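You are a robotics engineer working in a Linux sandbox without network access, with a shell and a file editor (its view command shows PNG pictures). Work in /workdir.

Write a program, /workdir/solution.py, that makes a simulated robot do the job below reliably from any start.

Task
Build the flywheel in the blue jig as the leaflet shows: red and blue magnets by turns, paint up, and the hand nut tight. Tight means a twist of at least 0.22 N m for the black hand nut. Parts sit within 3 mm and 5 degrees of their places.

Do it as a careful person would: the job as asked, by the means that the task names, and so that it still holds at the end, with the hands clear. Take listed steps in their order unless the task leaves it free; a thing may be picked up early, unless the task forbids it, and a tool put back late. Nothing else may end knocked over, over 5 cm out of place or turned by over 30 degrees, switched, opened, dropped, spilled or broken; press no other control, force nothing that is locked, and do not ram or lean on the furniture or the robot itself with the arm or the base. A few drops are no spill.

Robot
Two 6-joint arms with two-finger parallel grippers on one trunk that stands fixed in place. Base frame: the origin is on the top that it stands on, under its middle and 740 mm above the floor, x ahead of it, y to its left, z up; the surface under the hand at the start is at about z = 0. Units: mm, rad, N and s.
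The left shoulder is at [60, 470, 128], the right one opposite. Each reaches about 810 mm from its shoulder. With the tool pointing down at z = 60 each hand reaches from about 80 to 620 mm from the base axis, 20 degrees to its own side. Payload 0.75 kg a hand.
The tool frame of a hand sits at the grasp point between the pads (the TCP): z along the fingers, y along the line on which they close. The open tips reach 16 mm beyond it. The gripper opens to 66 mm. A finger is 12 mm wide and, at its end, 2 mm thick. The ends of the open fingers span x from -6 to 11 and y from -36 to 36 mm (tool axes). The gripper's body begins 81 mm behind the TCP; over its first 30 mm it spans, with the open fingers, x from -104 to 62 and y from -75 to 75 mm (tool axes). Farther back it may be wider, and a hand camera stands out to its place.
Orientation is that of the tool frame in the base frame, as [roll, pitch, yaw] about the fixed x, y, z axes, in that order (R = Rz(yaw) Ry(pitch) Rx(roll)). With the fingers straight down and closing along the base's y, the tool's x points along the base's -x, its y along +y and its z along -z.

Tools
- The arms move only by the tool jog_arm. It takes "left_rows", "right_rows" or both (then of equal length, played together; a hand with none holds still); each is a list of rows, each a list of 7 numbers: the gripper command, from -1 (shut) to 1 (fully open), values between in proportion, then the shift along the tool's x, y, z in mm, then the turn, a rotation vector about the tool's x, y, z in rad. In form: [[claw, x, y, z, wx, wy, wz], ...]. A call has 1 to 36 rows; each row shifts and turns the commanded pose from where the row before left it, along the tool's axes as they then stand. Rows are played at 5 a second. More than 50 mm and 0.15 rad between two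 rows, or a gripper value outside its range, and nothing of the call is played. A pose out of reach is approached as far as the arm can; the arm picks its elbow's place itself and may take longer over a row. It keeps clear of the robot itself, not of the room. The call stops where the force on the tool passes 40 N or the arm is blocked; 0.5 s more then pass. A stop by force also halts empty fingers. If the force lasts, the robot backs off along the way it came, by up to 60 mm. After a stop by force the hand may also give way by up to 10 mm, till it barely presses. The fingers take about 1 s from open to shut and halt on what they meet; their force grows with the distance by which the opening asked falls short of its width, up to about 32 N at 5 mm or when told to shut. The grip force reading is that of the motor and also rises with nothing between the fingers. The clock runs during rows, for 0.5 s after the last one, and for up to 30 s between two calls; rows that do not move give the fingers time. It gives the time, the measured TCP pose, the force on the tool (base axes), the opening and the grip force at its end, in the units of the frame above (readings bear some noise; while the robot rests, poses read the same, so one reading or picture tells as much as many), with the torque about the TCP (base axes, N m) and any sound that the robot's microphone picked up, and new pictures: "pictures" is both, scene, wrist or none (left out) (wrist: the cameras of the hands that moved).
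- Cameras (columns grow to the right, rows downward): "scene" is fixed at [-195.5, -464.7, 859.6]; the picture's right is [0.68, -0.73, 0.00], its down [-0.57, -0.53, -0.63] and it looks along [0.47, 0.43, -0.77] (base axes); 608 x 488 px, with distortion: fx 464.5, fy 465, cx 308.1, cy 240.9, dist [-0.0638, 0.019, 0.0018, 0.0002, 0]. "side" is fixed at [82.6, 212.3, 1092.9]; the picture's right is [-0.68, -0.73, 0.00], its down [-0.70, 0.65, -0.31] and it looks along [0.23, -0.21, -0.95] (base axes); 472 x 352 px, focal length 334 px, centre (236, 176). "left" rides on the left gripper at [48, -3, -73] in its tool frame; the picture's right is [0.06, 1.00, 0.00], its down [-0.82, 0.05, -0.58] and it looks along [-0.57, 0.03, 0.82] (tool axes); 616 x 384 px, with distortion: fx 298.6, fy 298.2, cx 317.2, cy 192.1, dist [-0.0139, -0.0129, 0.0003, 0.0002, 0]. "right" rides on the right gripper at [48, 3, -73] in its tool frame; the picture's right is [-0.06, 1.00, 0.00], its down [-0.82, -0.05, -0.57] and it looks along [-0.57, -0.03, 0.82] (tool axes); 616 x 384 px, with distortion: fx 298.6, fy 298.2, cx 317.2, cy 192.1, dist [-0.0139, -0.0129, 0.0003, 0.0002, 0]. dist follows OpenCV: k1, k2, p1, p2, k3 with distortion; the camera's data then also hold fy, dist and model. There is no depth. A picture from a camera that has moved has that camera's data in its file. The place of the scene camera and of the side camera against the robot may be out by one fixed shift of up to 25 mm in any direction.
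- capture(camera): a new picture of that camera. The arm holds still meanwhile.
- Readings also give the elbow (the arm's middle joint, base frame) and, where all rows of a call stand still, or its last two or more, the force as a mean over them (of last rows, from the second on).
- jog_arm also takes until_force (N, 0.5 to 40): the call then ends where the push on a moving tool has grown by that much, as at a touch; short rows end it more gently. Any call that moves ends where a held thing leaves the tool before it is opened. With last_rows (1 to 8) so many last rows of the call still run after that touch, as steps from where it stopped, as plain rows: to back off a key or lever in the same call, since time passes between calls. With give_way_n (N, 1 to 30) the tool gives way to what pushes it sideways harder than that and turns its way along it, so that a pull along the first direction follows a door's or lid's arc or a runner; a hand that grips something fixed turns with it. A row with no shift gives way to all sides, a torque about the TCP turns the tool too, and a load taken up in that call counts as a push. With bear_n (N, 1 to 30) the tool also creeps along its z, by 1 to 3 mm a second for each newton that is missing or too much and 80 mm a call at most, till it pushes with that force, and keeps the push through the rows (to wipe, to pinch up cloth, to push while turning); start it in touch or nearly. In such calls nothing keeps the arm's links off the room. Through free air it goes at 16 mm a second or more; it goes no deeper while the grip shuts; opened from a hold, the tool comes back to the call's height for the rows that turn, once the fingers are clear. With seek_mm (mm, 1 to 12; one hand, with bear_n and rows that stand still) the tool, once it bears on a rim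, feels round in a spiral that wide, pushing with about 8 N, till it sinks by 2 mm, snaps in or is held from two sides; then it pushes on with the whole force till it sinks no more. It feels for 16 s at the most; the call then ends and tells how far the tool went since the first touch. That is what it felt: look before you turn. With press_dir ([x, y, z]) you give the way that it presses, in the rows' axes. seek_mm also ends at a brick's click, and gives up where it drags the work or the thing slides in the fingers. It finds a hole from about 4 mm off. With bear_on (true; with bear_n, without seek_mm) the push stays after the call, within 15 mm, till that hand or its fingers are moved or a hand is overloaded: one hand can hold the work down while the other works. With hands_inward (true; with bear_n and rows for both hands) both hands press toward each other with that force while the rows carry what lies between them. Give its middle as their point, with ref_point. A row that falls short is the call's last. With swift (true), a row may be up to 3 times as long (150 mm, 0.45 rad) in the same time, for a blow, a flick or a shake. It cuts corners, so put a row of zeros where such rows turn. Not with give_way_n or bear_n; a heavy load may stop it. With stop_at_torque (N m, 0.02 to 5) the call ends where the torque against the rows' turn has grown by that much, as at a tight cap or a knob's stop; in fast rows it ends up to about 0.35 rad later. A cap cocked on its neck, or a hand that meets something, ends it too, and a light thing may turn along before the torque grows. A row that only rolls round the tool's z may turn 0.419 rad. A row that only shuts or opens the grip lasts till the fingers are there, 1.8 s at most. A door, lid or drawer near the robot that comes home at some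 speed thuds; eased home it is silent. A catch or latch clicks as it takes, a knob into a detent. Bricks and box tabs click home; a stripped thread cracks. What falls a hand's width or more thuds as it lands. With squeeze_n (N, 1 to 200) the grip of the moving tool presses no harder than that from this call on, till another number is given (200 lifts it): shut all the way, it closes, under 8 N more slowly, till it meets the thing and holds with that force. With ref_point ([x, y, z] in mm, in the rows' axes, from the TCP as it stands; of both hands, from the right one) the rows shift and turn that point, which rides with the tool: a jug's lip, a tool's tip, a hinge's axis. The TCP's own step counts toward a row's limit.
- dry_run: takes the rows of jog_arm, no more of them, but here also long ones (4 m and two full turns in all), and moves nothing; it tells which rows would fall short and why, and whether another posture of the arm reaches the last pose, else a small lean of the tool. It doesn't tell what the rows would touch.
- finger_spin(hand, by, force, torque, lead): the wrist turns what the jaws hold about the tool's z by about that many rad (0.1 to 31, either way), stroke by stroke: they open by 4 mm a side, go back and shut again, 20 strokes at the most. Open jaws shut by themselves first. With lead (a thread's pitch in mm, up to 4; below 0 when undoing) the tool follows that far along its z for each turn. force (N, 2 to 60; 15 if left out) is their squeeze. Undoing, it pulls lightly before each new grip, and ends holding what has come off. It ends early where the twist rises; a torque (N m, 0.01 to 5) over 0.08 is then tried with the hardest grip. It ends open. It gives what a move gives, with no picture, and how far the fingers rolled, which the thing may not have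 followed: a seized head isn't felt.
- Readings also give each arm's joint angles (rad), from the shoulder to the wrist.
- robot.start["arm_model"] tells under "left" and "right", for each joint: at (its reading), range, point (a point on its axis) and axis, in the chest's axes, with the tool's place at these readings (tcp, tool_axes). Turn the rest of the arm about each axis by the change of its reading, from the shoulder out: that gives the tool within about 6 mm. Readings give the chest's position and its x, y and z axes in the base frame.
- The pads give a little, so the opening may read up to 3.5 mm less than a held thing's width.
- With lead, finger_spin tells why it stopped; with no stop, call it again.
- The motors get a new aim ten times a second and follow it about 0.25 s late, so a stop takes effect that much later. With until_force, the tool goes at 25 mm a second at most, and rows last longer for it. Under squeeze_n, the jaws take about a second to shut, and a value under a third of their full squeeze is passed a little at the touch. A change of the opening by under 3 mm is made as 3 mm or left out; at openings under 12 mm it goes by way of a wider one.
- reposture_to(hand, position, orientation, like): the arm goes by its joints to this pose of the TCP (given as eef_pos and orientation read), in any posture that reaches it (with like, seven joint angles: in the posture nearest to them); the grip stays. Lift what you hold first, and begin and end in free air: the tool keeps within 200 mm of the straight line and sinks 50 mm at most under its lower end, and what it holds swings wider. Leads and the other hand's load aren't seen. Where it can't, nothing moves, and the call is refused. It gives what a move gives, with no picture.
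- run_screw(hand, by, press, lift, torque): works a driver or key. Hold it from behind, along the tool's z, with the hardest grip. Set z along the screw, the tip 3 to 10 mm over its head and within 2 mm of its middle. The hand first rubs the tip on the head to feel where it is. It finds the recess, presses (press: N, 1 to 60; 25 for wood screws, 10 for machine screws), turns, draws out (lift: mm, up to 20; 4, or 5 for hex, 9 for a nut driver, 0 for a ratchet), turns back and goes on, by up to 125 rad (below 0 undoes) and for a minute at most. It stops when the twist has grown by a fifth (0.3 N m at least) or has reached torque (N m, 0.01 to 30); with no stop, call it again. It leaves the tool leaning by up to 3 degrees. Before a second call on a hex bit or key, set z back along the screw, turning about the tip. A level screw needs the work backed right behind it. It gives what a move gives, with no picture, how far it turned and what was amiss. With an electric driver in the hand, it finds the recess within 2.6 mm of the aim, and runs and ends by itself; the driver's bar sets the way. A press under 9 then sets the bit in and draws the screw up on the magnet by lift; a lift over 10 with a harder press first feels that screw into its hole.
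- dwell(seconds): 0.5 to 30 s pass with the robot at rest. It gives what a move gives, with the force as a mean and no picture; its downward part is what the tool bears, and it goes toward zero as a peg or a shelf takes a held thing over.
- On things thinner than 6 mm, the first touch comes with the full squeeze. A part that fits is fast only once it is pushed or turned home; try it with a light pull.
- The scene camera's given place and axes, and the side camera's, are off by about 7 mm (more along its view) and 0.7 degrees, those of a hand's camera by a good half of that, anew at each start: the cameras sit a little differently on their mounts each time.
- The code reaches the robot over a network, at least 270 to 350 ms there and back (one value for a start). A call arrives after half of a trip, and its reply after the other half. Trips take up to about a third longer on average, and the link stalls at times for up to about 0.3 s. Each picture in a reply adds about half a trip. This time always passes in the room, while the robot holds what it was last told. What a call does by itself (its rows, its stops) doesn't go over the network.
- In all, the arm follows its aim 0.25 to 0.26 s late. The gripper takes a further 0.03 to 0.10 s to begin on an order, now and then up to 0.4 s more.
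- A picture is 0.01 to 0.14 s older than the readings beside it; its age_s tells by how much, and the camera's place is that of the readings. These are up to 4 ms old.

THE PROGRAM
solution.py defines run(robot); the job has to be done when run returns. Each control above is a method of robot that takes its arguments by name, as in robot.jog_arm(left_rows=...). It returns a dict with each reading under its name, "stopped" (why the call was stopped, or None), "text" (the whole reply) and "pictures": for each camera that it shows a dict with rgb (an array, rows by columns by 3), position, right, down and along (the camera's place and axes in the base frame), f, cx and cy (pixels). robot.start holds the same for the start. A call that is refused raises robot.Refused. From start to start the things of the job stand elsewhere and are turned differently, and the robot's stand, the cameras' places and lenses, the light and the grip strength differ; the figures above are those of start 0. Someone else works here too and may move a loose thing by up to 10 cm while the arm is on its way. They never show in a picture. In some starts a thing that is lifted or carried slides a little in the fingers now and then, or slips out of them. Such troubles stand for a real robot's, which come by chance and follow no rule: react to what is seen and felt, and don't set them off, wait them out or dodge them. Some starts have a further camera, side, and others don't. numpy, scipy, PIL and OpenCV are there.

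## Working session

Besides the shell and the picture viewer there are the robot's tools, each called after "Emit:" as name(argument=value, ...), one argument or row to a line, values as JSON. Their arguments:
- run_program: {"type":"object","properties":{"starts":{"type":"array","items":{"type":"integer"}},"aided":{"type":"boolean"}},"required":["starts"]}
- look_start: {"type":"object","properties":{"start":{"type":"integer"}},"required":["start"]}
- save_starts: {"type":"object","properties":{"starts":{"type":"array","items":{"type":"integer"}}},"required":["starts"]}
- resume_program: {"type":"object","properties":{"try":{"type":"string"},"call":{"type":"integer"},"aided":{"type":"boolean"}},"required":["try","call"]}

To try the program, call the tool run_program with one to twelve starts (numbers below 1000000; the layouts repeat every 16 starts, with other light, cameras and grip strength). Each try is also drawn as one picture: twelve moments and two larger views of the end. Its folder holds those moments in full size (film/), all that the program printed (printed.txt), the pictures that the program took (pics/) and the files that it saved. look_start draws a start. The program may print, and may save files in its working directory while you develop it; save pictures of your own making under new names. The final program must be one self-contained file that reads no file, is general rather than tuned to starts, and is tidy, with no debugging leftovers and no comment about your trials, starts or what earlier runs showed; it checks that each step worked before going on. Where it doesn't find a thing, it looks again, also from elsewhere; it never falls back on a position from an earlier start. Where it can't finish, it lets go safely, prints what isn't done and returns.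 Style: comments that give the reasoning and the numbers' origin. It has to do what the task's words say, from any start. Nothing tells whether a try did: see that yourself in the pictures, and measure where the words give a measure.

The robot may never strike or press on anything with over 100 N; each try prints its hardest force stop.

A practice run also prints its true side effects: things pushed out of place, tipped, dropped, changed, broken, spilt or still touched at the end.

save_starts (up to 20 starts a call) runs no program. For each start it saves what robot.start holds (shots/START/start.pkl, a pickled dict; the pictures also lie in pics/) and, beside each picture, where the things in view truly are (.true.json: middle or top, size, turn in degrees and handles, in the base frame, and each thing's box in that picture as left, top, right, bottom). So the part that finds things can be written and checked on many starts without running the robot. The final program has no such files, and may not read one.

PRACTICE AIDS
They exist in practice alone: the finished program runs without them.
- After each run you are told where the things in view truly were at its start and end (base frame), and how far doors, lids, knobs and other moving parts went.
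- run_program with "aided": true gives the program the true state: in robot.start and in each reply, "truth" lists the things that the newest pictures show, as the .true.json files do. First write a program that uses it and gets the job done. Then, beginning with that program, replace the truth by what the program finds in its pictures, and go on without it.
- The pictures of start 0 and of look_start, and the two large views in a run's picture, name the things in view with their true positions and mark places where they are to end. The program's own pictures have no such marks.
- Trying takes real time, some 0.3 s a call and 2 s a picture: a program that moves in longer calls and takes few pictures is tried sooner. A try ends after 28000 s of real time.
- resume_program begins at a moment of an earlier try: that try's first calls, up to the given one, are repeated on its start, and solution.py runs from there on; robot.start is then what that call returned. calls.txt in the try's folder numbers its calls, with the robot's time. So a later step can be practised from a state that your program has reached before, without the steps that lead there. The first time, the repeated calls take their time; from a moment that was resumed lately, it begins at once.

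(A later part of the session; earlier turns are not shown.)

Emit:
run_program(
  starts=[129,130,132,133,134,135,138,139,140,141,142,143],
  aided=true,
)

```text
start 129: the program ran to its end; ended at 1307 s after 442 calls; force stops 0; side effects: none; picture: runs/023_start129/film.png
truly, at the start (base frame, mm): flywheel cup middle [177.0, 27.0, 17.0], turned -49.0 degrees; flywheel hub middle [336.0, 14.0, 12.0], turned -165.0 degrees; steel rivet middle [396.0, -467.0, 11.0], turned 133.0 degrees; steel rivet middle [352.0, -245.0, 11.0], turned 82.0 degrees; steel rivet middle [385.0, -165.0, 11.0], turned 77.0 degrees; steel rivet middle [440.0, -77.0, 11.0], turned -107.0 degrees; steel rivet middle [438.0, -431.0, 11.0], turned -40.0 degrees; magnet cage middle [289.0, 203.0, 13.0], turned 74.0 degrees; red magnet middle [68.0, -140.0, 12.0], turned -67.0 degrees; blue magnet middle [169.0, -359.0, 4.0], turned -39.0 degrees; red magnet middle [139.0, -153.0, 12.0], turned -137.0 degrees; blue magnet middle [259.0, -358.0, 17.0], turned 0.0 degrees; red magnet middle [301.0, -302.0, 17.0], turned 0.0 degrees; blue magnet middle [301.0, -358.0, 17.0], turned 0.0 degrees; red magnet middle [370.0, -307.0, 17.0], turned -178.0 degrees; blue magnet middle [343.0, -358.0, 17.0], turned 0.0 degrees
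truly, at the end (base frame, mm): flywheel cup middle [270.0, -140.0, 47.0], turned -90.0 degrees; flywheel hub middle [270.0, -140.0, 46.0], turned -90.0 degrees; steel rivet middle [247.0, -127.0, 33.0], turned -36.0 degrees; steel rivet middle [247.0, -153.0, 33.0], turned 104.0 degrees; steel rivet middle [270.0, -166.0, 33.0], turned -86.0 degrees; steel rivet middle [293.0, -153.0, 33.0], turned -46.0 degrees; steel rivet middle [270.0, -113.0, 33.0], turned -164.0 degrees; steel rivet middle [293.0, -126.0, 33.0], turned -75.0 degrees; magnet cage middle [270.0, -139.0, 47.0], turned 90.0 degrees; red magnet middle [270.0, -188.0, 48.0], turned -91.0 degrees; blue magnet middle [237.0, -172.0, 48.0], turned -137.0 degrees; red magnet middle [271.0, -92.0, 48.0], turned 89.0 degrees; blue magnet middle [304.0, -106.0, 48.0], turned 46.0 degrees; red magnet middle [317.0, -139.0, 48.0], turned -1.0 degrees; blue magnet middle [237.0, -106.0, 48.0], turned 134.0 degrees; red magnet middle [223.0, -139.0, 48.0], turned 179.0 degrees
The flywheel is built and the nut is tight.
t 1307.2 cpu 114 MB 257

start 130: the program ran to its end; ended at 2638 s after 670 calls; force stops 0; side effects: none; picture: runs/023_start130/film.png
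truly, at the start (base frame, mm): flywheel cup middle [218.0, -15.0, 17.0], turned 82.0 degrees; flywheel hub middle [473.0, -144.0, 12.0], turned 160.0 degrees; steel rivet middle [521.0, -563.0, 11.0], turned 140.0 degrees; steel rivet middle [233.0, -337.0, 7.0], turned -152.0 degrees; steel rivet middle [403.0, -587.0, 11.0], turned 157.0 degrees; steel rivet middle [177.0, -362.0, 11.0], turned 71.0 degrees; steel rivet middle [149.0, -628.0, 11.0], turned -55.0 degrees; steel rivet middle [205.0, -242.0, 11.0], turned 20.0 degrees; magnet cage middle [250.0, 187.0, 13.0], turned 39.0 degrees; red magnet middle [169.0, -301.0, 12.0], turned -18.0 degrees; blue magnet middle [200.0, -474.0, 12.0], turned -135.0 degrees; red magnet middle [309.0, -352.0, 17.0], turned 0.0 degrees; blue magnet middle [233.0, -378.0, 16.0], turned -88.0 degrees; red magnet middle [357.0, -310.0, 12.0], turned -31.0 degrees; blue magnet middle [351.0, -408.0, 17.0], turned 0.0 degrees; red magnet middle [393.0, -352.0, 17.0], turned 0.0 degrees
truly, at the end (base frame, mm): flywheel cup middle [320.0, -189.0, 47.0], turned 90.0 degrees; flywheel hub middle [320.0, -190.0, 46.0], turned -90.0 degrees; magnet cage middle [320.0, -189.0, 47.0], turned 89.0 degrees; red magnet middle [320.0, -142.0, 48.0], turned 89.0 degrees; blue magnet middle [200.0, -474.0, 12.0], turned -135.0 degrees; red magnet middle [367.0, -190.0, 48.0], turned -1.0 degrees; blue magnet middle [286.0, -221.0, 48.0], turned -134.0 degrees; red magnet middle [273.0, -189.0, 48.0], turned -180.0 degrees; blue magnet middle [288.0, -154.0, 48.0], turned 133.0 degrees; red magnet middle [319.0, -236.0, 48.0], turned -91.0 degrees; blue magnet middle [354.0, -222.0, 48.0], turned -46.0 degrees; magnet liner middle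 [465.0, -40.0, 8.0], turned -146.0 degrees; clamp bar middle [584.0, -602.0, 6.0], turned 124.0 degrees; black hand nut middle [506.0, -442.0, 11.0], turned 157.0 degrees; terminal plate middle [355.0, 540.0, 17.0], turned -75.0 degrees; red hand nut middle [450.0, 565.0, 11.0], turned -90.0 degrees
Not done, because dev: time. Not in place: 1 x blue magnet, 1 x liner, 1 x bar, 1 x nut.
t 2638.3 cpu 352 MB 265

start 132: the program ran to its end; ended at 1292 s after 425 calls; force stops 0; side effects: none; picture: runs/023_start132/film.png
truly, at the start (base frame, mm): flywheel cup middle [191.0, 214.0, 17.0], turned 150.0 degrees; flywheel hub middle [359.0, 158.0, 12.0], turned -4.0 degrees; steel rivet middle [176.0, 53.0, 11.0], turned -89.0 degrees; steel rivet middle [285.0, -389.0, 11.0], turned -160.0 degrees; steel rivet middle [268.0, -144.0, 16.0], turned -160.0 degrees; steel rivet middle [474.0, -293.0, 11.0], turned 154.0 degrees; steel rivet middle [542.0, -342.0, 11.0], turned -112.0 degrees; magnet cage middle [232.0, 428.0, 13.0], turned -38.0 degrees; red magnet middle [166.0, -139.0, 12.0], turned 169.0 degrees; blue magnet middle [240.0, -267.0, 12.0], turned 29.0 degrees; red magnet middle [203.0, -68.0, 12.0], turned 168.0 degrees; blue magnet middle [309.0, -208.0, 17.0], turned 0.0 degrees; red magnet middle [351.0, -152.0, 17.0], turned 0.0 degrees; blue magnet middle [351.0, -208.0, 17.0], turned 0.0 degrees; red magnet middle [415.0, -147.0, 17.0], turned -148.0 degrees; blue magnet middle [462.0, -236.0, 12.0], turned -107.0 degrees
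truly, at the end (base frame, mm): flywheel cup middle [320.0, 10.0, 47.0], turned 90.0 degrees; flywheel hub middle [320.0, 10.0, 46.0], turned -89.0 degrees; steel rivet middle [297.0, -4.0, 33.0], turned 166.0 degrees; steel rivet middle [344.0, 24.0, 33.0], turned -170.0 degrees; steel rivet middle [297.0, 23.0, 33.0], turned 121.0 degrees; steel rivet middle [343.0, -4.0, 33.0], turned -162.0 degrees; magnet cage middle [321.0, 11.0, 47.0], turned -46.0 degrees; red magnet middle [367.0, 10.0, 48.0], turned -2.0 degrees; blue magnet middle [287.0, -22.0, 48.0], turned -136.0 degrees; red magnet middle [274.0, 12.0, 48.0], turned 178.0 degrees; blue magnet middle [353.0, -23.0, 48.0], turned -45.0 degrees; blue magnet middle [288.0, 44.0, 48.0], turned 135.0 degrees; red magnet middle [322.0, 58.0, 48.0], turned 90.0 degrees; blue magnet middle [354.0, 43.0, 48.0], turned 44.0 degrees; magnet liner middle [320.0, 11.0, 54.0], turned -25.0 degrees; clamp bar middle [321.0, 10.0, 67.0], turned -92.0 degrees
The flywheel is built and the nut is tight.
t 1291.9 cpu 103 MB 246

start 133: the program ran to its end; ended at 1313 s after 441 calls; force stops 0; side effects: none; picture: runs/023_start133/film.png
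truly, at the start (base frame, mm): flywheel cup middle [234.0, 205.0, 17.0], turned -48.0 degrees; flywheel hub middle [408.0, 57.0, 12.0], turned -25.0 degrees; steel rivet middle [426.0, -349.0, 11.0], turned -137.0 degrees; steel rivet middle [24.0, -96.0, 11.0], turned -9.0 degrees; steel rivet middle [304.0, -394.0, 11.0], turned 81.0 degrees; steel rivet middle [416.0, -302.0, 11.0], turned -177.0 degrees; steel rivet middle [384.0, -163.0, 4.0], turned -83.0 degrees; steel rivet middle [495.0, -327.0, 11.0], turned 149.0 degrees; magnet cage middle [274.0, 417.0, 13.0], turned -24.0 degrees; red magnet middle [137.0, -54.0, 12.0], turned -152.0 degrees; blue magnet middle [134.0, -257.0, 12.0], turned 121.0 degrees; red magnet middle [251.0, -91.0, 12.0], turned -44.0 degrees; blue magnet middle [259.0, -208.0, 17.0], turned 0.0 degrees; red magnet middle [334.0, -99.0, 12.0], turned -170.0 degrees; blue magnet middle [229.0, -256.0, 12.0], turned 161.0 degrees; red magnet middle [343.0, -152.0, 17.0], turned 0.0 degrees
truly, at the end (base frame, mm): flywheel cup middle [270.0, 10.0, 47.0], turned -90.0 degrees; flywheel hub middle [270.0, 10.0, 46.0], turned -92.0 degrees; steel rivet middle [247.0, 23.0, 33.0], turned -68.0 degrees; steel rivet middle [270.0, -18.0, 33.0], turned -54.0 degrees; steel rivet middle [270.0, 37.0, 33.0], turned 62.0 degrees; steel rivet middle [293.0, 23.0, 33.0], turned -179.0 degrees; steel rivet middle [293.0, -4.0, 33.0], turned -127.0 degrees; steel rivet middle [246.0, -3.0, 33.0], turned -99.0 degrees; magnet cage middle [270.0, 10.0, 47.0], turned -91.0 degrees; red magnet middle [271.0, 57.0, 48.0], turned 88.0 degrees; blue magnet middle [303.0, 43.0, 48.0], turned 45.0 degrees; red magnet middle [317.0, 10.0, 48.0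], turned -1.0 degrees; blue magnet middle [302.0, -24.0, 48.0], turned -48.0 degrees; red magnet middle [222.0, 12.0, 48.0], turned 180.0 degrees; blue magnet middle [236.0, -22.0, 48.0], turned -137.0 degrees; red magnet middle [269.0, -37.0, 48.0], turned -89.0 degrees
The flywheel is built and the nut is tight.
t 1312.4 cpu 121 MB 266

start 134: the program ran to its end; ended at 1209 s after 414 calls; force stops 0; side effects: none; picture: runs/023_start134/film.png
truly, at the start (base frame, mm): flywheel cup middle [208.0, 8.0, 17.0], turned -18.0 degrees; flywheel hub middle [170.0, -160.0, 12.0], turned 98.0 degrees; steel rivet middle [172.0, -610.0, 11.0], turned 37.0 degrees; steel rivet middle [459.0, -214.0, 11.0], turned -68.0 degrees; steel rivet middle [458.0, -477.0, 11.0], turned 143.0 degrees; steel rivet middle [578.0, -453.0, 11.0], turned -170.0 degrees; steel rivet middle [105.0, -336.0, 11.0], turned -8.0 degrees; steel rivet middle [190.0, -260.0, 11.0], turned 164.0 degrees; magnet cage middle [256.0, 179.0, 13.0], turned 29.0 degrees; red magnet middle [267.0, -352.0, 17.0], turned 0.0 degrees; blue magnet middle [263.0, -448.0, 12.0], turned -60.0 degrees; red magnet middle [289.0, -302.0, 12.0], turned 99.0 degrees; blue magnet middle [319.0, -464.0, 12.0], turned -83.0 degrees; red magnet middle [371.0, -287.0, 12.0], turned -127.0 degrees; blue magnet middle [351.0, -408.0, 17.0], turned 0.0 degrees; red magnet middle [438.0, -383.0, 5.0], turned -153.0 degrees
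truly, at the end (base frame, mm): flywheel cup middle [320.0, -190.0, 47.0], turned -90.0 degrees; flywheel hub middle [320.0, -190.0, 46.0], turned -90.0 degrees; magnet cage middle [321.0, -190.0, 47.0], turned 1.0 degrees; red magnet middle [368.0, -190.0, 48.0], turned 1.0 degrees; blue magnet middle [355.0, -223.0, 48.0], turned -44.0 degrees; red magnet middle [321.0, -143.0, 48.0], turned 88.0 degrees; blue magnet middle [354.0, -157.0, 48.0], turned 45.0 degrees; red magnet middle [321.0, -237.0, 48.0], turned -88.0 degrees; blue magnet middle [287.0, -223.0, 48.0], turned -135.0 degrees; red magnet middle [274.0, -190.0, 48.0], turned -180.0 degrees; blue magnet middle [287.0, -157.0, 48.0], turned 136.0 degrees; magnet liner middle [321.0, -189.0, 54.0], turned -87.0 degrees; clamp bar middle [321.0, -190.0, 67.0], turned -92.0 degrees; black hand nut middle [320.0, -190.0, 84.0], turned -117.0 degrees; terminal plate middle [355.0, 540.0, 17.0], turned -75.0 degrees; red hand nut middle [450.0, 565.0, 11.0], turned -90.0 degrees
The flywheel is built and the nut is tight.
t 1209.0 cpu 108 MB 263

start 135: the program ran to its end; ended at 1950 s after 601 calls; force stops 0; side effects: none; picture: runs/023_start135/film.png
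truly, at the start (base frame, mm): flywheel cup middle [156.0, 230.0, 17.0], turned 47.0 degrees; flywheel hub middle [116.0, 64.0, 12.0], turned 13.0 degrees; steel rivet middle [43.0, -126.0, 11.0], turned -43.0 degrees; steel rivet middle [414.0, -232.0, 11.0], turned 41.0 degrees; steel rivet middle [475.0, -294.0, 11.0], turned 97.0 degrees; steel rivet middle [296.0, -212.0, 11.0], turned 23.0 degrees; steel rivet middle [125.0, -126.0, 11.0], turned -16.0 degrees; steel rivet middle [406.0, -85.0, 11.0], turned 122.0 degrees; magnet cage middle [415.0, 154.0, 13.0], turned 4.0 degrees; red magnet middle [130.0, -69.0, 12.0], turned 106.0 degrees; blue magnet middle [206.0, -205.0, 4.0], turned -83.0 degrees; red magnet middle [270.0, -51.0, 12.0], turned 73.0 degrees; blue magnet middle [259.0, -158.0, 17.0], turned 0.0 degrees; red magnet middle [322.0, -38.0, 12.0], turned 13.0 degrees; blue magnet middle [301.0, -158.0, 17.0], turned 0.0 degrees; red magnet middle [367.0, -102.0, 17.0], turned -30.0 degrees
truly, at the end (base frame, mm): flywheel cup middle [270.0, 60.0, 47.0], turned 90.0 degrees; flywheel hub middle [270.0, 59.0, 46.0], turned -90.0 degrees; steel rivet middle [270.0, 33.0, 33.0], turned -25.0 degrees; steel rivet middle [270.0, 86.0, 33.0], turned 78.0 degrees; steel rivet middle [247.0, 73.0, 33.0], turned -136.0 degrees; steel rivet middle [294.0, 73.0, 33.0], turned 19.0 degrees; steel rivet middle [246.0, 46.0, 33.0], turned 65.0 degrees; steel rivet middle [293.0, 46.0, 33.0], turned 46.0 degrees; magnet cage middle [270.0, 59.0, 47.0], turned -46.0 degrees; red magnet middle [272.0, 107.0, 48.0], turned 88.0 degrees; blue magnet middle [104.0, -113.0, 4.0], turned -159.0 degrees; red magnet middle [270.0, 12.0, 48.0], turned -90.0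 degrees; blue magnet middle [302.0, 25.0, 48.0], turned -46.0 degrees; red magnet middle [223.0, 61.0, 48.0], turned 176.0 degrees; blue magnet middle [236.0, 27.0, 48.0], turned -138.0 degrees; red magnet middle [317.0, 59.0, 48.0], turned -1.0 degrees
Not done, because the blue magnet couldn't be set in. Not in place: 2 x blue magnet, 1 x liner, 1 x bar, 1 x nut.
t 1950.2 cpu 151 MB 259

start 138: the program ran to its end; ended at 1209 s after 394 calls; force stops 0; side effects: none; picture: runs/023_start138/film.png
truly, at the start (base frame, mm): flywheel cup middle [257.0, 54.0, 17.0], turned -99.0 degrees; flywheel hub middle [466.0, -34.0, 12.0], turned 66.0 degrees; steel rivet middle [462.0, -321.0, 11.0], turned 135.0 degrees; steel rivet middle [334.0, -526.0, 11.0], turned -98.0 degrees; steel rivet middle [290.0, -510.0, 11.0], turned 80.0 degrees; steel rivet middle [197.0, -232.0, 11.0], turned 171.0 degrees; steel rivet middle [194.0, -351.0, 11.0], turned 169.0 degrees; steel rivet middle [655.0, -292.0, 11.0], turned 128.0 degrees; magnet cage middle [213.0, 346.0, 13.0], turned -28.0 degrees; red magnet middle [204.0, -172.0, 12.0], turned 119.0 degrees; blue magnet middle [181.0, -285.0, 12.0], turned 153.0 degrees; red magnet middle [309.0, -252.0, 17.0], turned 0.0 degrees; blue magnet middle [291.0, -365.0, 12.0], turned -59.0 degrees; red magnet middle [344.0, -189.0, 12.0], turned 21.0 degrees; blue magnet middle [366.0, -354.0, 12.0], turned 31.0 degrees; red magnet middle [393.0, -252.0, 17.0], turned 0.0 degrees
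truly, at the end (base frame, mm): flywheel cup middle [320.0, -90.0, 47.0], turned -90.0 degrees; flywheel hub middle [320.0, -90.0, 46.0], turned -90.0 degrees; steel rivet middle [320.0, -117.0, 33.0], turned 26.0 degrees; steel rivet middle [343.0, -77.0, 33.0], turned -43.0 degrees; steel rivet middle [296.0, -77.0, 33.0], turned -169.0 degrees; steel rivet middle [320.0, -63.0, 33.0], turned -133.0 degrees; steel rivet middle [296.0, -104.0, 33.0], turned -24.0 degrees; magnet cage middle [319.0, -90.0, 47.0], turned 134.0 degrees; red magnet middle [272.0, -89.0, 48.0], turned 180.0 degrees; blue magnet middle [285.0, -122.0, 48.0], turned -136.0 degrees; red magnet middle [318.0, -137.0, 48.0], turned -91.0 degrees; blue magnet middle [352.0, -124.0, 48.0], turned -47.0 degrees; red magnet middle [320.0, -43.0, 48.0], turned 88.0 degrees; blue magnet middle [287.0, -56.0, 48.0], turned 133.0 degrees; red magnet middle [367.0, -91.0, 48.0], turned 0.0 degrees; blue magnet middle [354.0, -57.0, 48.0], turned 45.0 degrees
The flywheel is built and the nut is tight.
t 1208.3 cpu 106 MB 259

start 139: the program ran to its end; ended at 1614 s after 507 calls; force stops 0; side effects: none; picture: runs/023_start139/film.png
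truly, at the start (base frame, mm): flywheel cup middle [232.0, 56.0, 17.0], turned -98.0 degrees; flywheel hub middle [465.0, -119.0, 12.0], turned 179.0 degrees; steel rivet middle [195.0, -211.0, 11.0], turned -158.0 degrees; steel rivet middle [303.0, -458.0, 11.0], turned -134.0 degrees; steel rivet middle [170.0, -54.0, 11.0], turned 98.0 degrees; steel rivet middle [394.0, -363.0, 11.0], turned 72.0 degrees; steel rivet middle [472.0, -393.0, 11.0], turned 54.0 degrees; steel rivet middle [475.0, -197.0, 11.0], turned 61.0 degrees; magnet cage middle [182.0, 262.0, 13.0], turned 22.0 degrees; red magnet middle [422.0, -188.0, 12.0], turned -46.0 degrees; blue magnet middle [130.0, -223.0, 12.0], turned -164.0 degrees; red magnet middle [309.0, -252.0, 17.0], turned 0.0 degrees; blue magnet middle [309.0, -308.0, 17.0], turned 0.0 degrees; red magnet middle [351.0, -252.0, 17.0], turned 0.0 degrees; blue magnet middle [351.0, -308.0, 17.0], turned 0.0 degrees; red magnet middle [393.0, -252.0, 17.0], turned 0.0 degrees
truly, at the end (base frame, mm): flywheel cup middle [321.0, -90.0, 47.0], turned -90.0 degrees; flywheel hub middle [321.0, -90.0, 46.0], turned -91.0 degrees; steel rivet middle [297.0, -104.0, 33.0], turned -164.0 degrees; steel rivet middle [344.0, -104.0, 33.0], turned -77.0 degrees; steel rivet middle [321.0, -117.0, 33.0], turned -40.0 degrees; steel rivet middle [297.0, -76.0, 33.0], turned -132.0 degrees; steel rivet middle [321.0, -63.0, 33.0], turned 167.0 degrees; steel rivet middle [344.0, -77.0, 33.0], turned 15.0 degrees; magnet cage middle [321.0, -90.0, 47.0], turned -90.0 degrees; red magnet middle [368.0, -91.0, 48.0], turned 0.0 degrees; blue magnet middle [287.0, -122.0, 48.0], turned -137.0 degrees; red magnet middle [322.0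, -42.0, 48.0], turned 88.0 degrees; blue magnet middle [354.0, -123.0, 48.0], turned -44.0 degrees; red magnet middle [274.0, -89.0, 48.0], turned 178.0 degrees; blue magnet middle [354.0, -56.0, 48.0], turned 45.0 degrees; red magnet middle [321.0, -137.0, 48.0], turned -90.0 degrees
The flywheel is built and the nut is tight.
t 1614.2 cpu 176 MB 254

start 140: the program ran to its end; ended at 1228 s after 401 calls; force stops 0; side effects: none; picture: runs/023_start140/film.png
truly, at the start (base frame, mm): flywheel cup middle [266.0, 132.0, 17.0], turned 135.0 degrees; flywheel hub middle [175.0, -30.0, 12.0], turned -164.0 degrees; steel rivet middle [468.0, -263.0, 11.0], turned 29.0 degrees; steel rivet middle [344.0, -547.0, 11.0], turned 179.0 degrees; steel rivet middle [110.0, -238.0, 11.0], turned 126.0 degrees; steel rivet middle [205.0, -335.0, 11.0], turned 5.0 degrees; steel rivet middle [159.0, -361.0, 11.0], turned 124.0 degrees; steel rivet middle [237.0, -371.0, 11.0], turned 128.0 degrees; magnet cage middle [355.0, 325.0, 13.0], turned 12.0 degrees; red magnet middle [171.0, -101.0, 12.0], turned -59.0 degrees; blue magnet middle [267.0, -308.0, 17.0], turned 0.0 degrees; red magnet middle [176.0, -171.0, 12.0], turned -48.0 degrees; blue magnet middle [309.0, -308.0, 17.0], turned 0.0 degrees; red magnet middle [351.0, -252.0, 17.0], turned 0.0 degrees; blue magnet middle [351.0, -308.0, 17.0], turned 0.0 degrees; red magnet middle [386.0, -210.0, 12.0], turned -51.0 degrees
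truly, at the end (base frame, mm): flywheel cup middle [320.0, -90.0, 47.0], turned 90.0 degrees; flywheel hub middle [320.0, -90.0, 46.0], turned -91.0 degrees; steel rivet middle [297.0, -76.0, 33.0], turned 116.0 degrees; steel rivet middle [344.0, -77.0, 33.0], turned -153.0 degrees; steel rivet middle [320.0, -63.0, 33.0], turned 97.0 degrees; steel rivet middle [343.0, -104.0, 33.0], turned -80.0 degrees; steel rivet middle [320.0, -117.0, 33.0], turned -16.0 degrees; steel rivet middle [297.0, -103.0, 33.0], turned -19.0 degrees; magnet cage middle [320.0, -90.0, 47.0], turned -136.0 degrees; red magnet middle [367.0, -90.0, 48.0], turned -1.0 degrees; blue magnet middle [285.0, -122.0, 48.0], turned -137.0 degrees; red magnet middle [321.0, -43.0, 48.0], turned 89.0 degrees; blue magnet middle [353.0, -123.0, 48.0], turned -47.0 degrees; red magnet middle [273.0, -88.0, 48.0], turned 177.0 degrees; blue magnet middle [354.0, -57.0, 48.0], turned 44.0 degrees; red magnet middle [319.0, -137.0, 48.0], turned -94.0 degrees
The flywheel is built and the nut is tight.
t 1227.5 cpu 104 MB 253

start 141: the program ran to its end; ended at 1357 s after 449 calls; force stops 0; side effects: none; picture: runs/023_start141/film.png
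truly, at the start (base frame, mm): flywheel cup middle [406.0, 137.0, 17.0], turned -84.0 degrees; flywheel hub middle [197.0, 31.0, 12.0], turned -80.0 degrees; steel rivet middle [481.0, -172.0, 11.0], turned -82.0 degrees; steel rivet middle [416.0, -444.0, 11.0], turned 30.0 degrees; steel rivet middle [464.0, -466.0, 11.0], turned -13.0 degrees; steel rivet middle [448.0, -358.0, 11.0], turned 14.0 degrees; steel rivet middle [118.0, -281.0, 11.0], turned -43.0 degrees; steel rivet middle [184.0, -252.0, 11.0], turned 179.0 degrees; magnet cage middle [262.0, 229.0, 13.0], turned 69.0 degrees; red magnet middle [353.0, -136.0, 12.0], turned 71.0 degrees; blue magnet middle [220.0, -267.0, 5.0], turned -21.0 degrees; red magnet middle [309.0, -202.0, 17.0], turned 0.0 degrees; blue magnet middle [309.0, -258.0, 17.0], turned 0.0 degrees; red magnet middle [351.0, -202.0, 17.0], turned 0.0 degrees; blue magnet middle [351.0, -258.0, 17.0], turned 0.0 degrees; red magnet middle [429.0, -150.0, 12.0], turned 71.0 degrees
truly, at the end (base frame, mm): flywheel cup middle [320.0, -40.0, 47.0], turned -90.0 degrees; flywheel hub middle [320.0, -40.0, 46.0], turned -89.0 degrees; steel rivet middle [343.0, -53.0, 33.0], turned -127.0 degrees; steel rivet middle [296.0, -55.0, 33.0], turned 67.0 degrees; steel rivet middle [320.0, -13.0, 33.0], turned 97.0 degrees; steel rivet middle [343.0, -26.0, 33.0], turned 45.0 degrees; steel rivet middle [320.0, -68.0, 33.0], turned -172.0 degrees; steel rivet middle [296.0, -27.0, 33.0], turned -159.0 degrees; magnet cage middle [320.0, -41.0, 47.0], turned 46.0 degrees; red magnet middle [272.0, -41.0, 48.0], turned 180.0 degrees; blue magnet middle [287.0, -74.0, 48.0], turned -134.0 degrees; red magnet middle [321.0, -88.0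, 48.0], turned -87.0 degrees; blue magnet middle [353.0, -7.0, 48.0], turned 44.0 degrees; red magnet middle [367.0, -39.0, 48.0], turned 2.0 degrees; blue magnet middle [353.0, -73.0, 48.0], turned -42.0 degrees; red magnet middle [318.0, 7.0, 48.0], turned 91.0 degrees
The flywheel is built and the nut is tight.
t 1356.5 cpu 115 MB 245

start 142: the program ran to its end; ended at 1345 s after 446 calls; force stops 0; side effects: none; picture: runs/023_start142/film.png
truly, at the start (base frame, mm): flywheel cup middle [166.0, -101.0, 17.0], turned 172.0 degrees; flywheel hub middle [323.0, 131.0, 12.0], turned 166.0 degrees; steel rivet middle [387.0, -298.0, 4.0], turned -9.0 degrees; steel rivet middle [141.0, -218.0, 11.0], turned -59.0 degrees; steel rivet middle [251.0, -239.0, 16.0], turned 34.0 degrees; steel rivet middle [231.0, -416.0, 11.0], turned 55.0 degrees; steel rivet middle [391.0, -150.0, 11.0], turned 40.0 degrees; steel rivet middle [466.0, -24.0, 11.0], turned 74.0 degrees; magnet cage middle [161.0, 127.0, 13.0], turned -94.0 degrees; red magnet middle [267.0, -202.0, 17.0], turned 0.0 degrees; blue magnet middle [186.0, -367.0, 12.0], turned 153.0 degrees; red magnet middle [309.0, -202.0, 17.0], turned 0.0 degrees; blue magnet middle [309.0, -258.0, 17.0], turned 0.0 degrees; red magnet middle [351.0, -202.0, 17.0], turned 0.0 degrees; blue magnet middle [340.0, -312.0, 12.0], turned -125.0 degrees; red magnet middle [463.0, -245.0, 12.0], turned -114.0 degrees
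truly, at the end (base frame, mm): flywheel cup middle [320.0, -40.0, 47.0], turned 90.0 degrees; flywheel hub middle [321.0, -40.0, 46.0], turned -92.0 degrees; steel rivet middle [321.0, -13.0, 33.0], turned -47.0 degrees; steel rivet middle [297.0, -53.0, 33.0], turned 38.0 degrees; steel rivet middle [320.0, -67.0, 33.0], turned -15.0 degrees; steel rivet middle [344.0, -27.0, 33.0], turned 16.0 degrees; steel rivet middle [297.0, -26.0, 33.0], turned -13.0 degrees; magnet cage middle [320.0, -39.0, 47.0], turned -46.0 degrees; red magnet middle [322.0, 8.0, 48.0], turned 88.0 degrees; blue magnet middle [286.0, -72.0, 48.0], turned -138.0 degrees; red magnet middle [319.0, -86.0, 48.0], turned -91.0 degrees; blue magnet middle [353.0, -73.0, 48.0], turned -46.0 degrees; red magnet middle [367.0, -40.0, 48.0], turned -1.0 degrees; blue magnet middle [354.0, -7.0, 48.0], turned 44.0 degrees; red magnet middle [274.0, -38.0, 48.0], turned 179.0 degrees; blue magnet middle [288.0, -6.0, 48.0], turned 135.0 degrees
The flywheel is built and the nut is tight.
t 1345.0 cpu 120 MB 247

start 143: the program ran to its end; ended at 1270 s after 423 calls; force stops 0; side effects: none; picture: runs/023_start143/film.png
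truly, at the start (base frame, mm): flywheel cup middle [67.0, 144.0, 17.0], turned -24.0 degrees; flywheel hub middle [398.0, 30.0, 12.0], turned 24.0 degrees; steel rivet middle [203.0, -223.0, 11.0], turned 157.0 degrees; steel rivet middle [396.0, -244.0, 11.0], turned 127.0 degrees; steel rivet middle [417.0, -341.0, 11.0], turned 37.0 degrees; steel rivet middle [266.0, -29.0, 11.0], turned -156.0 degrees; steel rivet middle [205.0, -358.0, 11.0], turned 140.0 degrees; steel rivet middle [446.0, -294.0, 11.0], turned 26.0 degrees; magnet cage middle [282.0, 467.0, 13.0], turned 99.0 degrees; red magnet middle [211.0, -43.0, 12.0], turned 136.0 degrees; blue magnet middle [190.0, -156.0, 17.0], turned 163.0 degrees; red magnet middle [259.0, -102.0, 17.0], turned 0.0 degrees; blue magnet middle [259.0, -158.0, 17.0], turned 0.0 degrees; red magnet middle [301.0, -102.0, 17.0], turned 0.0 degrees; blue magnet middle [301.0, -158.0, 17.0], turned 0.0 degrees; red magnet middle [387.0, -43.0, 12.0], turned -110.0 degrees
truly, at the end (base frame, mm): flywheel cup middle [270.0, 59.0, 47.0], turned 90.0 degrees; flywheel hub middle [270.0, 60.0, 46.0], turned -91.0 degrees; steel rivet middle [247.0, 46.0, 33.0], turned -44.0 degrees; steel rivet middle [247.0, 73.0, 33.0], turned -132.0 degrees; magnet cage middle [270.0, 60.0, 47.0], turned 44.0 degrees; red magnet middle [272.0, 107.0, 48.0], turned 88.0 degrees; blue magnet middle [238.0, 94.0, 48.0], turned 133.0 degrees; red magnet middle [224.0, 61.0, 48.0], turned 179.0 degrees; blue magnet middle [237.0, 28.0, 48.0], turned -136.0 degrees; red magnet middle [270.0, 12.0, 48.0], turned -91.0 degrees; blue magnet middle [303.0, 26.0, 48.0], turned -47.0 degrees; red magnet middle [317.0, 59.0, 48.0], turned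 -1.0 degrees; blue magnet middle [304.0, 93.0, 48.0], turned 45.0 degrees; magnet liner middle [270.0, 60.0, 54.0], turned 58.0 degrees; clamp bar middle [271.0, 60.0, 67.0], turned 88.0 degrees; black hand nut middle [270.0, 60.0, 84.0], turned -113.0 degrees
The flywheel is built and the nut is tight.
t 1269.6 cpu 110 MB 265
```

```bash
cd /workdir/runs; for s in 130 135 139; do echo == $s; grep -E "TROUBLE|SEARCH|REVIEW|TAKE OUT|CRASH|  rack " 023_start$s/out.txt | cut -c1-150; done; for d in 023_start*; do echo $d $(grep -cE "TROUBLE" $d/out.txt) $(grep -cE "SEARCH" $d/out.txt) $(grep -cE "REVIEW" $d/out.txt) $(grep -cE "TAKE OUT" $d/out.txt); done
```

```text
== 130
25 112   rack magnet rack 0.68 0.95 (322.1 -380.7 -0.7 t0.4 h-0.4)
25 112   rack magnet rack 0.68 0.95 (322.1 -380.7 -0.7 t0.4 h-0.4)
25 112   rack magnet rack 0.68 0.95 (322.1 -380.7 -0.7 t0.4 h-0.4)
25 112   rack rivet rack 0.82 0.85 (336.4 -525.2 -0.6 t0.6 h-0.3)
25 112   rack rivet rack 0.82 0.85 (336.4 -525.2 -0.6 t0.6 h-0.3)
25 112   rack rivet rack 0.82 0.85 (336.4 -525.2 -0.6 t0.6 h-0.3)
73 295 TROUBLE the rivet won't go in
276 881 TROUBLE the blue magnet can't be reached
294 941 TROUBLE the blue magnet can't be reached
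296 946 TROUBLE the blue magnet can't be reached
297 948 SEARCH blue magnet [ 192.43 -474.08   11.93] 120
304 976 SEARCH blue magnet [ 314.16 -189.57    0.  ] 600
350 1188 SEARCH blue magnet [ 314.16 -189.57    0.  ] 600
356 1210 TROUBLE the blue magnet can't be reached
358 1215 TROUBLE the blue magnet can't be reached
360 1219 TROUBLE the blue magnet can't be reached
361 1222 SEARCH blue magnet [ 192.62 -473.99   11.97] 120
367 1247 SEARCH blue magnet [ 314.16 -189.57    0.  ] 600
421 1494 SEARCH blue magnet [ 314.16 -189.57    0.  ] 600
427 1516 TROUBLE the blue magnet can't be reached
429 1521 TROUBLE the blue magnet can't be reached
431 1525 TROUBLE the blue magnet can't be reached
432 1528 SEARCH blue magnet [ 192.75 -473.85   11.98] 120
438 1552 SEARCH blue magnet [ 314.16 -189.57    0.  ] 600
493 1812 SEARCH blue magnet [ 314.16 -189.57    0.  ] 600
499 1831 TROUBLE the arm fell short
502 1843 TROUBLE the blue magnet can't be reached
504 1847 TROUBLE the blue magnet can't be reached
506 1852 TROUBLE the blue magnet can't be reached
507 1854 SEARCH blue magnet [ 192.4  -473.96   11.74] 120
513 1879 SEARCH blue magnet [ 314.16 -189.57    0.  ] 600
549 2051 SEARCH blue magnet [ 245.69 -259.08   18.08] 120
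564 2121 TROUBLE the fingers didn't close on the blue magnet
570 2148 TROUBLE the fingers didn't close on the blue magnet
576 2174 TROUBLE the fingers didn't close on the blue magnet
577 2176 SEARCH blue magnet [ 280.75 -224.59   71.42] 120
594 2272 TROUBLE the blue magnet can't be reached
597 2292 SEARCH blue magnet [ 280.59 -167.43   50.92] 120
609 2354 SEARCH blue magnet [ 314.16 -189.57    0.  ] 600
663 2611 SEARCH blue magnet [ 314.16 -189.57    0.  ] 600
== 135
22 102   rack magnet rack 0.69 0.95 (276.5 -125.7 -0.5 t0.1 h0.6)
22 102   rack magnet rack 0.69 0.95 (276.5 -125.7 -0.5 t0.1 h0.6)
22 102   rack magnet rack 0.69 0.95 (276.5 -125.7 -0.5 t0.1 h0.6)
22 102   rack rivet rack 0.76 0.77 (292.0 -270.1 -0.0 t0.3 h0.6)
22 102   rack rivet rack 0.76 0.77 (292.0 -270.1 -0.0 t0.3 h0.6)
22 102   rack rivet rack 0.76 0.77 (292.0 -270.1 -0.0 t0.3 h0.6)
== 139
21 93   rack magnet rack 0.52 0.95 (330.9 -281.5 -1.6 t0.1 h0.0)
21 93   rack magnet rack 0.52 0.95 (330.9 -281.5 -1.6 t0.1 h0.0)
21 93   rack magnet rack 0.52 0.95 (330.9 -281.5 -1.6 t0.1 h0.0)
21 93   rack rivet rack 0.86 0.97 (345.8 -425.8 -0.5 t0.2 h0.0)
21 93   rack rivet rack 0.86 0.97 (345.8 -425.8 -0.5 t0.2 h0.0)
21 93   rack rivet rack 0.86 0.97 (345.8 -425.8 -0.5 t0.2 h0.0)
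143 508 SEARCH rivet [ 207.79 -204.52   11.  ] 120
157 570 SEARCH rivet [323.42 -92.34   0.  ] 600
312 1103 REVIEW red magnet (-0.0 -48.4 35.5 t0.0 h-90.0) 34 0.32
023_start129 1 1 0 0
023_start130 18 16 0 0
023_start132 0 0 0 0
023_start133 0 0 0 0
023_start134 0 0 0 0
023_start135 0 0 0 0
023_start138 0 0 0 0
023_start139 0 2 1 0
023_start140 0 0 1 0
023_start141 1 1 0 0
023_start142 0 0 0 0
023_start143 0 0 1 0
```

```bash
cd /workdir/runs && grep -E "PART blue|deliver|put down|plan cost|grip " 023_start135/out.txt | awk '$1>330' | cut -c1-150 | head -90; echo; grep -E "PART blue" 023_start130/out.txt | cut -c1-150 | head
```

```text
331 1088    put down [-0.5 2.0 1.1|0.4 0.2 0.1]
333 1092 PART blue magnet 2.00 (118.6 -108.7 3.0 t90.0 h-160.0) ('right', 9.8)
336 1108    plan cost 9.8 lean 38 opening 42.7 goal (107.6 -68.8 0.0 t0.0 h120.0)
340 1119    grip 31.1 of 32.7
341 1121    deliver None
343 1126    put down [-0.7 0.9 1.2|0.3 0.3 -0.1]
345 1130 PART blue magnet 2.00 (118.4 -109.9 3.0 t90.0 h-160.0) ('right', 9.8)
348 1146    plan cost 9.8 lean 38 opening 42.7 goal (107.6 -68.8 0.0 t0.0 h120.0)
352 1158    grip 31.1 of 32.7
353 1160    deliver None
355 1165    put down [-0.8 2.0 1.4|0.4 0.2 0.1]
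357 1169 PART blue magnet 2.00 (118.2 -108.7 3.0 t90.0 h-160.0) ('right', 9.8)
360 1184    plan cost 9.7 lean 38 opening 42.7 goal (107.6 -68.8 0.0 t0.0 h120.0)
364 1196    grip 31.1 of 32.7
365 1198    deliver None
367 1204    put down [-1.1 1.9 1.3|0.5 0.3 0.4]
369 1208 PART blue magnet 2.00 (118.0 -108.8 3.0 t90.0 h-160.0) ('right', 9.8)
372 1224    plan cost 9.8 lean 38 opening 42.7 goal (107.6 -68.8 0.0 t0.0 h120.0)
375 1234    grip 31.1 of 32.7
376 1236    deliver None
378 1241    put down [0.2 1.5 1.3|0.6 -0.1 -0.1]
380 1245 PART blue magnet 2.00 (119.3 -109.2 3.0 t90.0 h-160.0) ('right', 9.8)
383 1260    plan cost 9.8 lean 38 opening 42.7 goal (107.6 -68.8 0.0 t0.0 h120.0)
387 1272    grip 31.1 of 32.7
388 1274    deliver None
390 1279    put down [-0.4 1.6 1.3|0.3 0.2 0.2]
392 1282 PART blue magnet 2.00 (118.6 -109.2 3.0 t90.0 h-160.0) ('right', 9.8)
395 1298    plan cost 9.7 lean 38 opening 42.7 goal (107.6 -68.8 0.0 t0.0 h120.0)
399 1310    grip 31.1 of 32.7
400 1312    deliver None
402 1318    put down [0.1 1.3 1.1|0.5 -0.0 -0.2]
404 1321 PART blue magnet 2.00 (119.2 -109.4 3.0 t90.0 h-160.0) ('right', 9.8)
407 1337    plan cost 9.8 lean 38 opening 42.7 goal (107.6 -68.8 0.0 t0.0 h120.0)
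411 1349    grip 31.1 of 32.7
412 1351    deliver None
414 1356    put down [-0.6 1.9 1.3|0.3 0.1 0.1]
416 1360 PART blue magnet 2.00 (118.5 -108.8 3.0 t90.0 h-160.0) ('right', 9.8)
419 1375    plan cost 9.8 lean 38 opening 42.7 goal (107.6 -68.8 0.0 t0.0 h120.0)
423 1386    grip 31.1 of 32.7
424 1388    deliver None
426 1394    put down [-0.9 0.9 1.3|0.3 0.3 -0.1]
428 1398 PART blue magnet 2.00 (118.1 -109.8 3.0 t90.0 h-160.0) ('right', 9.8)
431 1413    plan cost 9.8 lean 38 opening 42.7 goal (107.6 -68.8 0.0 t0.0 h120.0)
435 1425    grip 31.1 of 32.7
436 1427    deliver None
438 1432    put down [-0.5 1.5 0.9|0.1 0.1 -0.1]
440 1436 PART blue magnet 2.00 (118.6 -109.2 3.0 t90.0 h-160.0) ('right', 9.8)
443 1451    plan cost 9.8 lean 38 opening 42.7 goal (107.6 -68.8 0.0 t0.0 h120.0)
448 1464    grip 31.1 of 32.7
449 1466    deliver None
451 1472    put down [-0.2 1.6 1.2|0.4 0.3 -0.1]
453 1475 PART blue magnet 2.00 (118.9 -109.1 3.0 t90.0 h-160.0) ('right', 9.8)
456 1490    plan cost 9.7 lean 38 opening 42.7 goal (107.6 -68.8 0.0 t0.0 h120.0)
459 1501    grip 31.1 of 32.7
460 1503    deliver None
462 1509    put down [-0.7 1.5 1.1|0.3 0.2 -0.1]
464 1513 PART blue magnet 2.00 (118.3 -109.2 3.0 t90.0 h-160.0) ('right', 9.8)
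467 1528    plan cost 9.8 lean 38 opening 42.7 goal (107.6 -68.8 0.0 t0.0 h120.0)
471 1540    grip 31.1 of 32.7
472 1542    deliver None
474 1548    put down [0.4 1.7 1.1|0.5 -0.2 -0.2]
476 1551 PART blue magnet 2.00 (119.5 -109.0 3.0 t90.0 h-160.0) ('right', 9.8)
479 1567    plan cost 9.8 lean 38 opening 42.7 goal (107.6 -68.8 0.0 t0.0 h120.0)
483 1578    grip 31.1 of 32.7
484 1581    deliver None
486 1586    put down [-0.5 1.5 1.3|0.5 0.3 -0.0]
488 1590 PART blue magnet 2.00 (118.5 -109.2 3.0 t90.0 h-160.0) ('right', 9.8)
491 1605    plan cost 9.8 lean 38 opening 42.7 goal (107.6 -68.8 0.0 t0.0 h120.0)
495 1617    grip 31.1 of 32.7
496 1619    deliver None
498 1625    put down [-0.7 1.7 1.5|0.6 0.3 0.0]
500 1628 PART blue magnet 2.00 (118.4 -109.0 3.0 t90.0 h-160.0) ('right', 9.8)
503 1644    plan cost 9.8 lean 38 opening 42.7 goal (107.6 -68.8 0.0 t0.0 h120.0)
508 1657    grip 31.1 of 32.7
509 1659    deliver None
511 1664    put down [-0.5 3.0 1.3|0.7 0.2 0.1]
513 1668 PART blue magnet 2.00 (118.5 -107.7 3.0 t90.0 h-160.0) ('right', 9.8)
516 1684    plan cost 9.8 lean 38 opening 42.7 goal (107.6 -68.8 0.0 t0.0 h120.0)
520 1696    grip 31.1 of 32.7
521 1698    deliver None
523 1704    put down [-0.3 2.6 1.4|0.4 0.0 0.2]
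525 1707 PART blue magnet 2.00 (118.8 -108.2 3.0 t90.0 h-160.0) ('right', 9.8)
528 1722    plan cost 9.8 lean 38 opening 42.7 goal (107.6 -68.8 0.0 t0.0 h120.0)
533 1735    grip 31.1 of 32.7
534 1737    deliver None
536 1743    put down [-1.2 2.3 1.3|0.4 0.0 0.4]
538 1747 PART blue magnet 2.00 (117.9 -108.4 3.0 t90.0 h-160.0) ('right', 9.8)
541 1762    plan cost 9.8 lean 38 opening 42.7 goal (107.6 -68.8 0.0 t0.0 h120.0)
545 1774    grip 31.1 of 32.7
546 1776    deliver None

240 770 PART blue magnet 0.73 (408.5 -461.2 -0.0 t0.0 h-72.0) ('right', 0.0)
253 807 PART blue magnet 0.67 (346.3 -407.6 5.0 t0.0 h0.0) ('right', 0.2)
274 866 PART blue magnet 0.66 (192.9 -473.0 -0.0 t0.0 h-129.6) ('right', 10.5)
277 883 PART blue magnet 0.45 (230.6 -371.8 -0.0 t0.0 h-72.0) ('right', 0.1)
292 929 PART blue magnet 0.20 (191.8 -474.7 0.1 t0.7 h-134.3) None
295 944 PART blue magnet 0.20 (191.7 -474.7 0.2 t0.6 h-135.0) None
297 948 PART blue magnet 0.20 (191.6 -475.0 -0.1 t0.4 h-134.8) None
354 1200 PART blue magnet 1.45 (195.1 -475.7 0.3 t0.3 h-131.2) ('right', 8.4)
357 1212 PART blue magnet 0.20 (191.9 -474.4 0.3 t0.4 h-135.1) None
359 1217 PART blue magnet 0.20 (191.5 -474.9 -0.3 t0.3 h-134.9) None
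```

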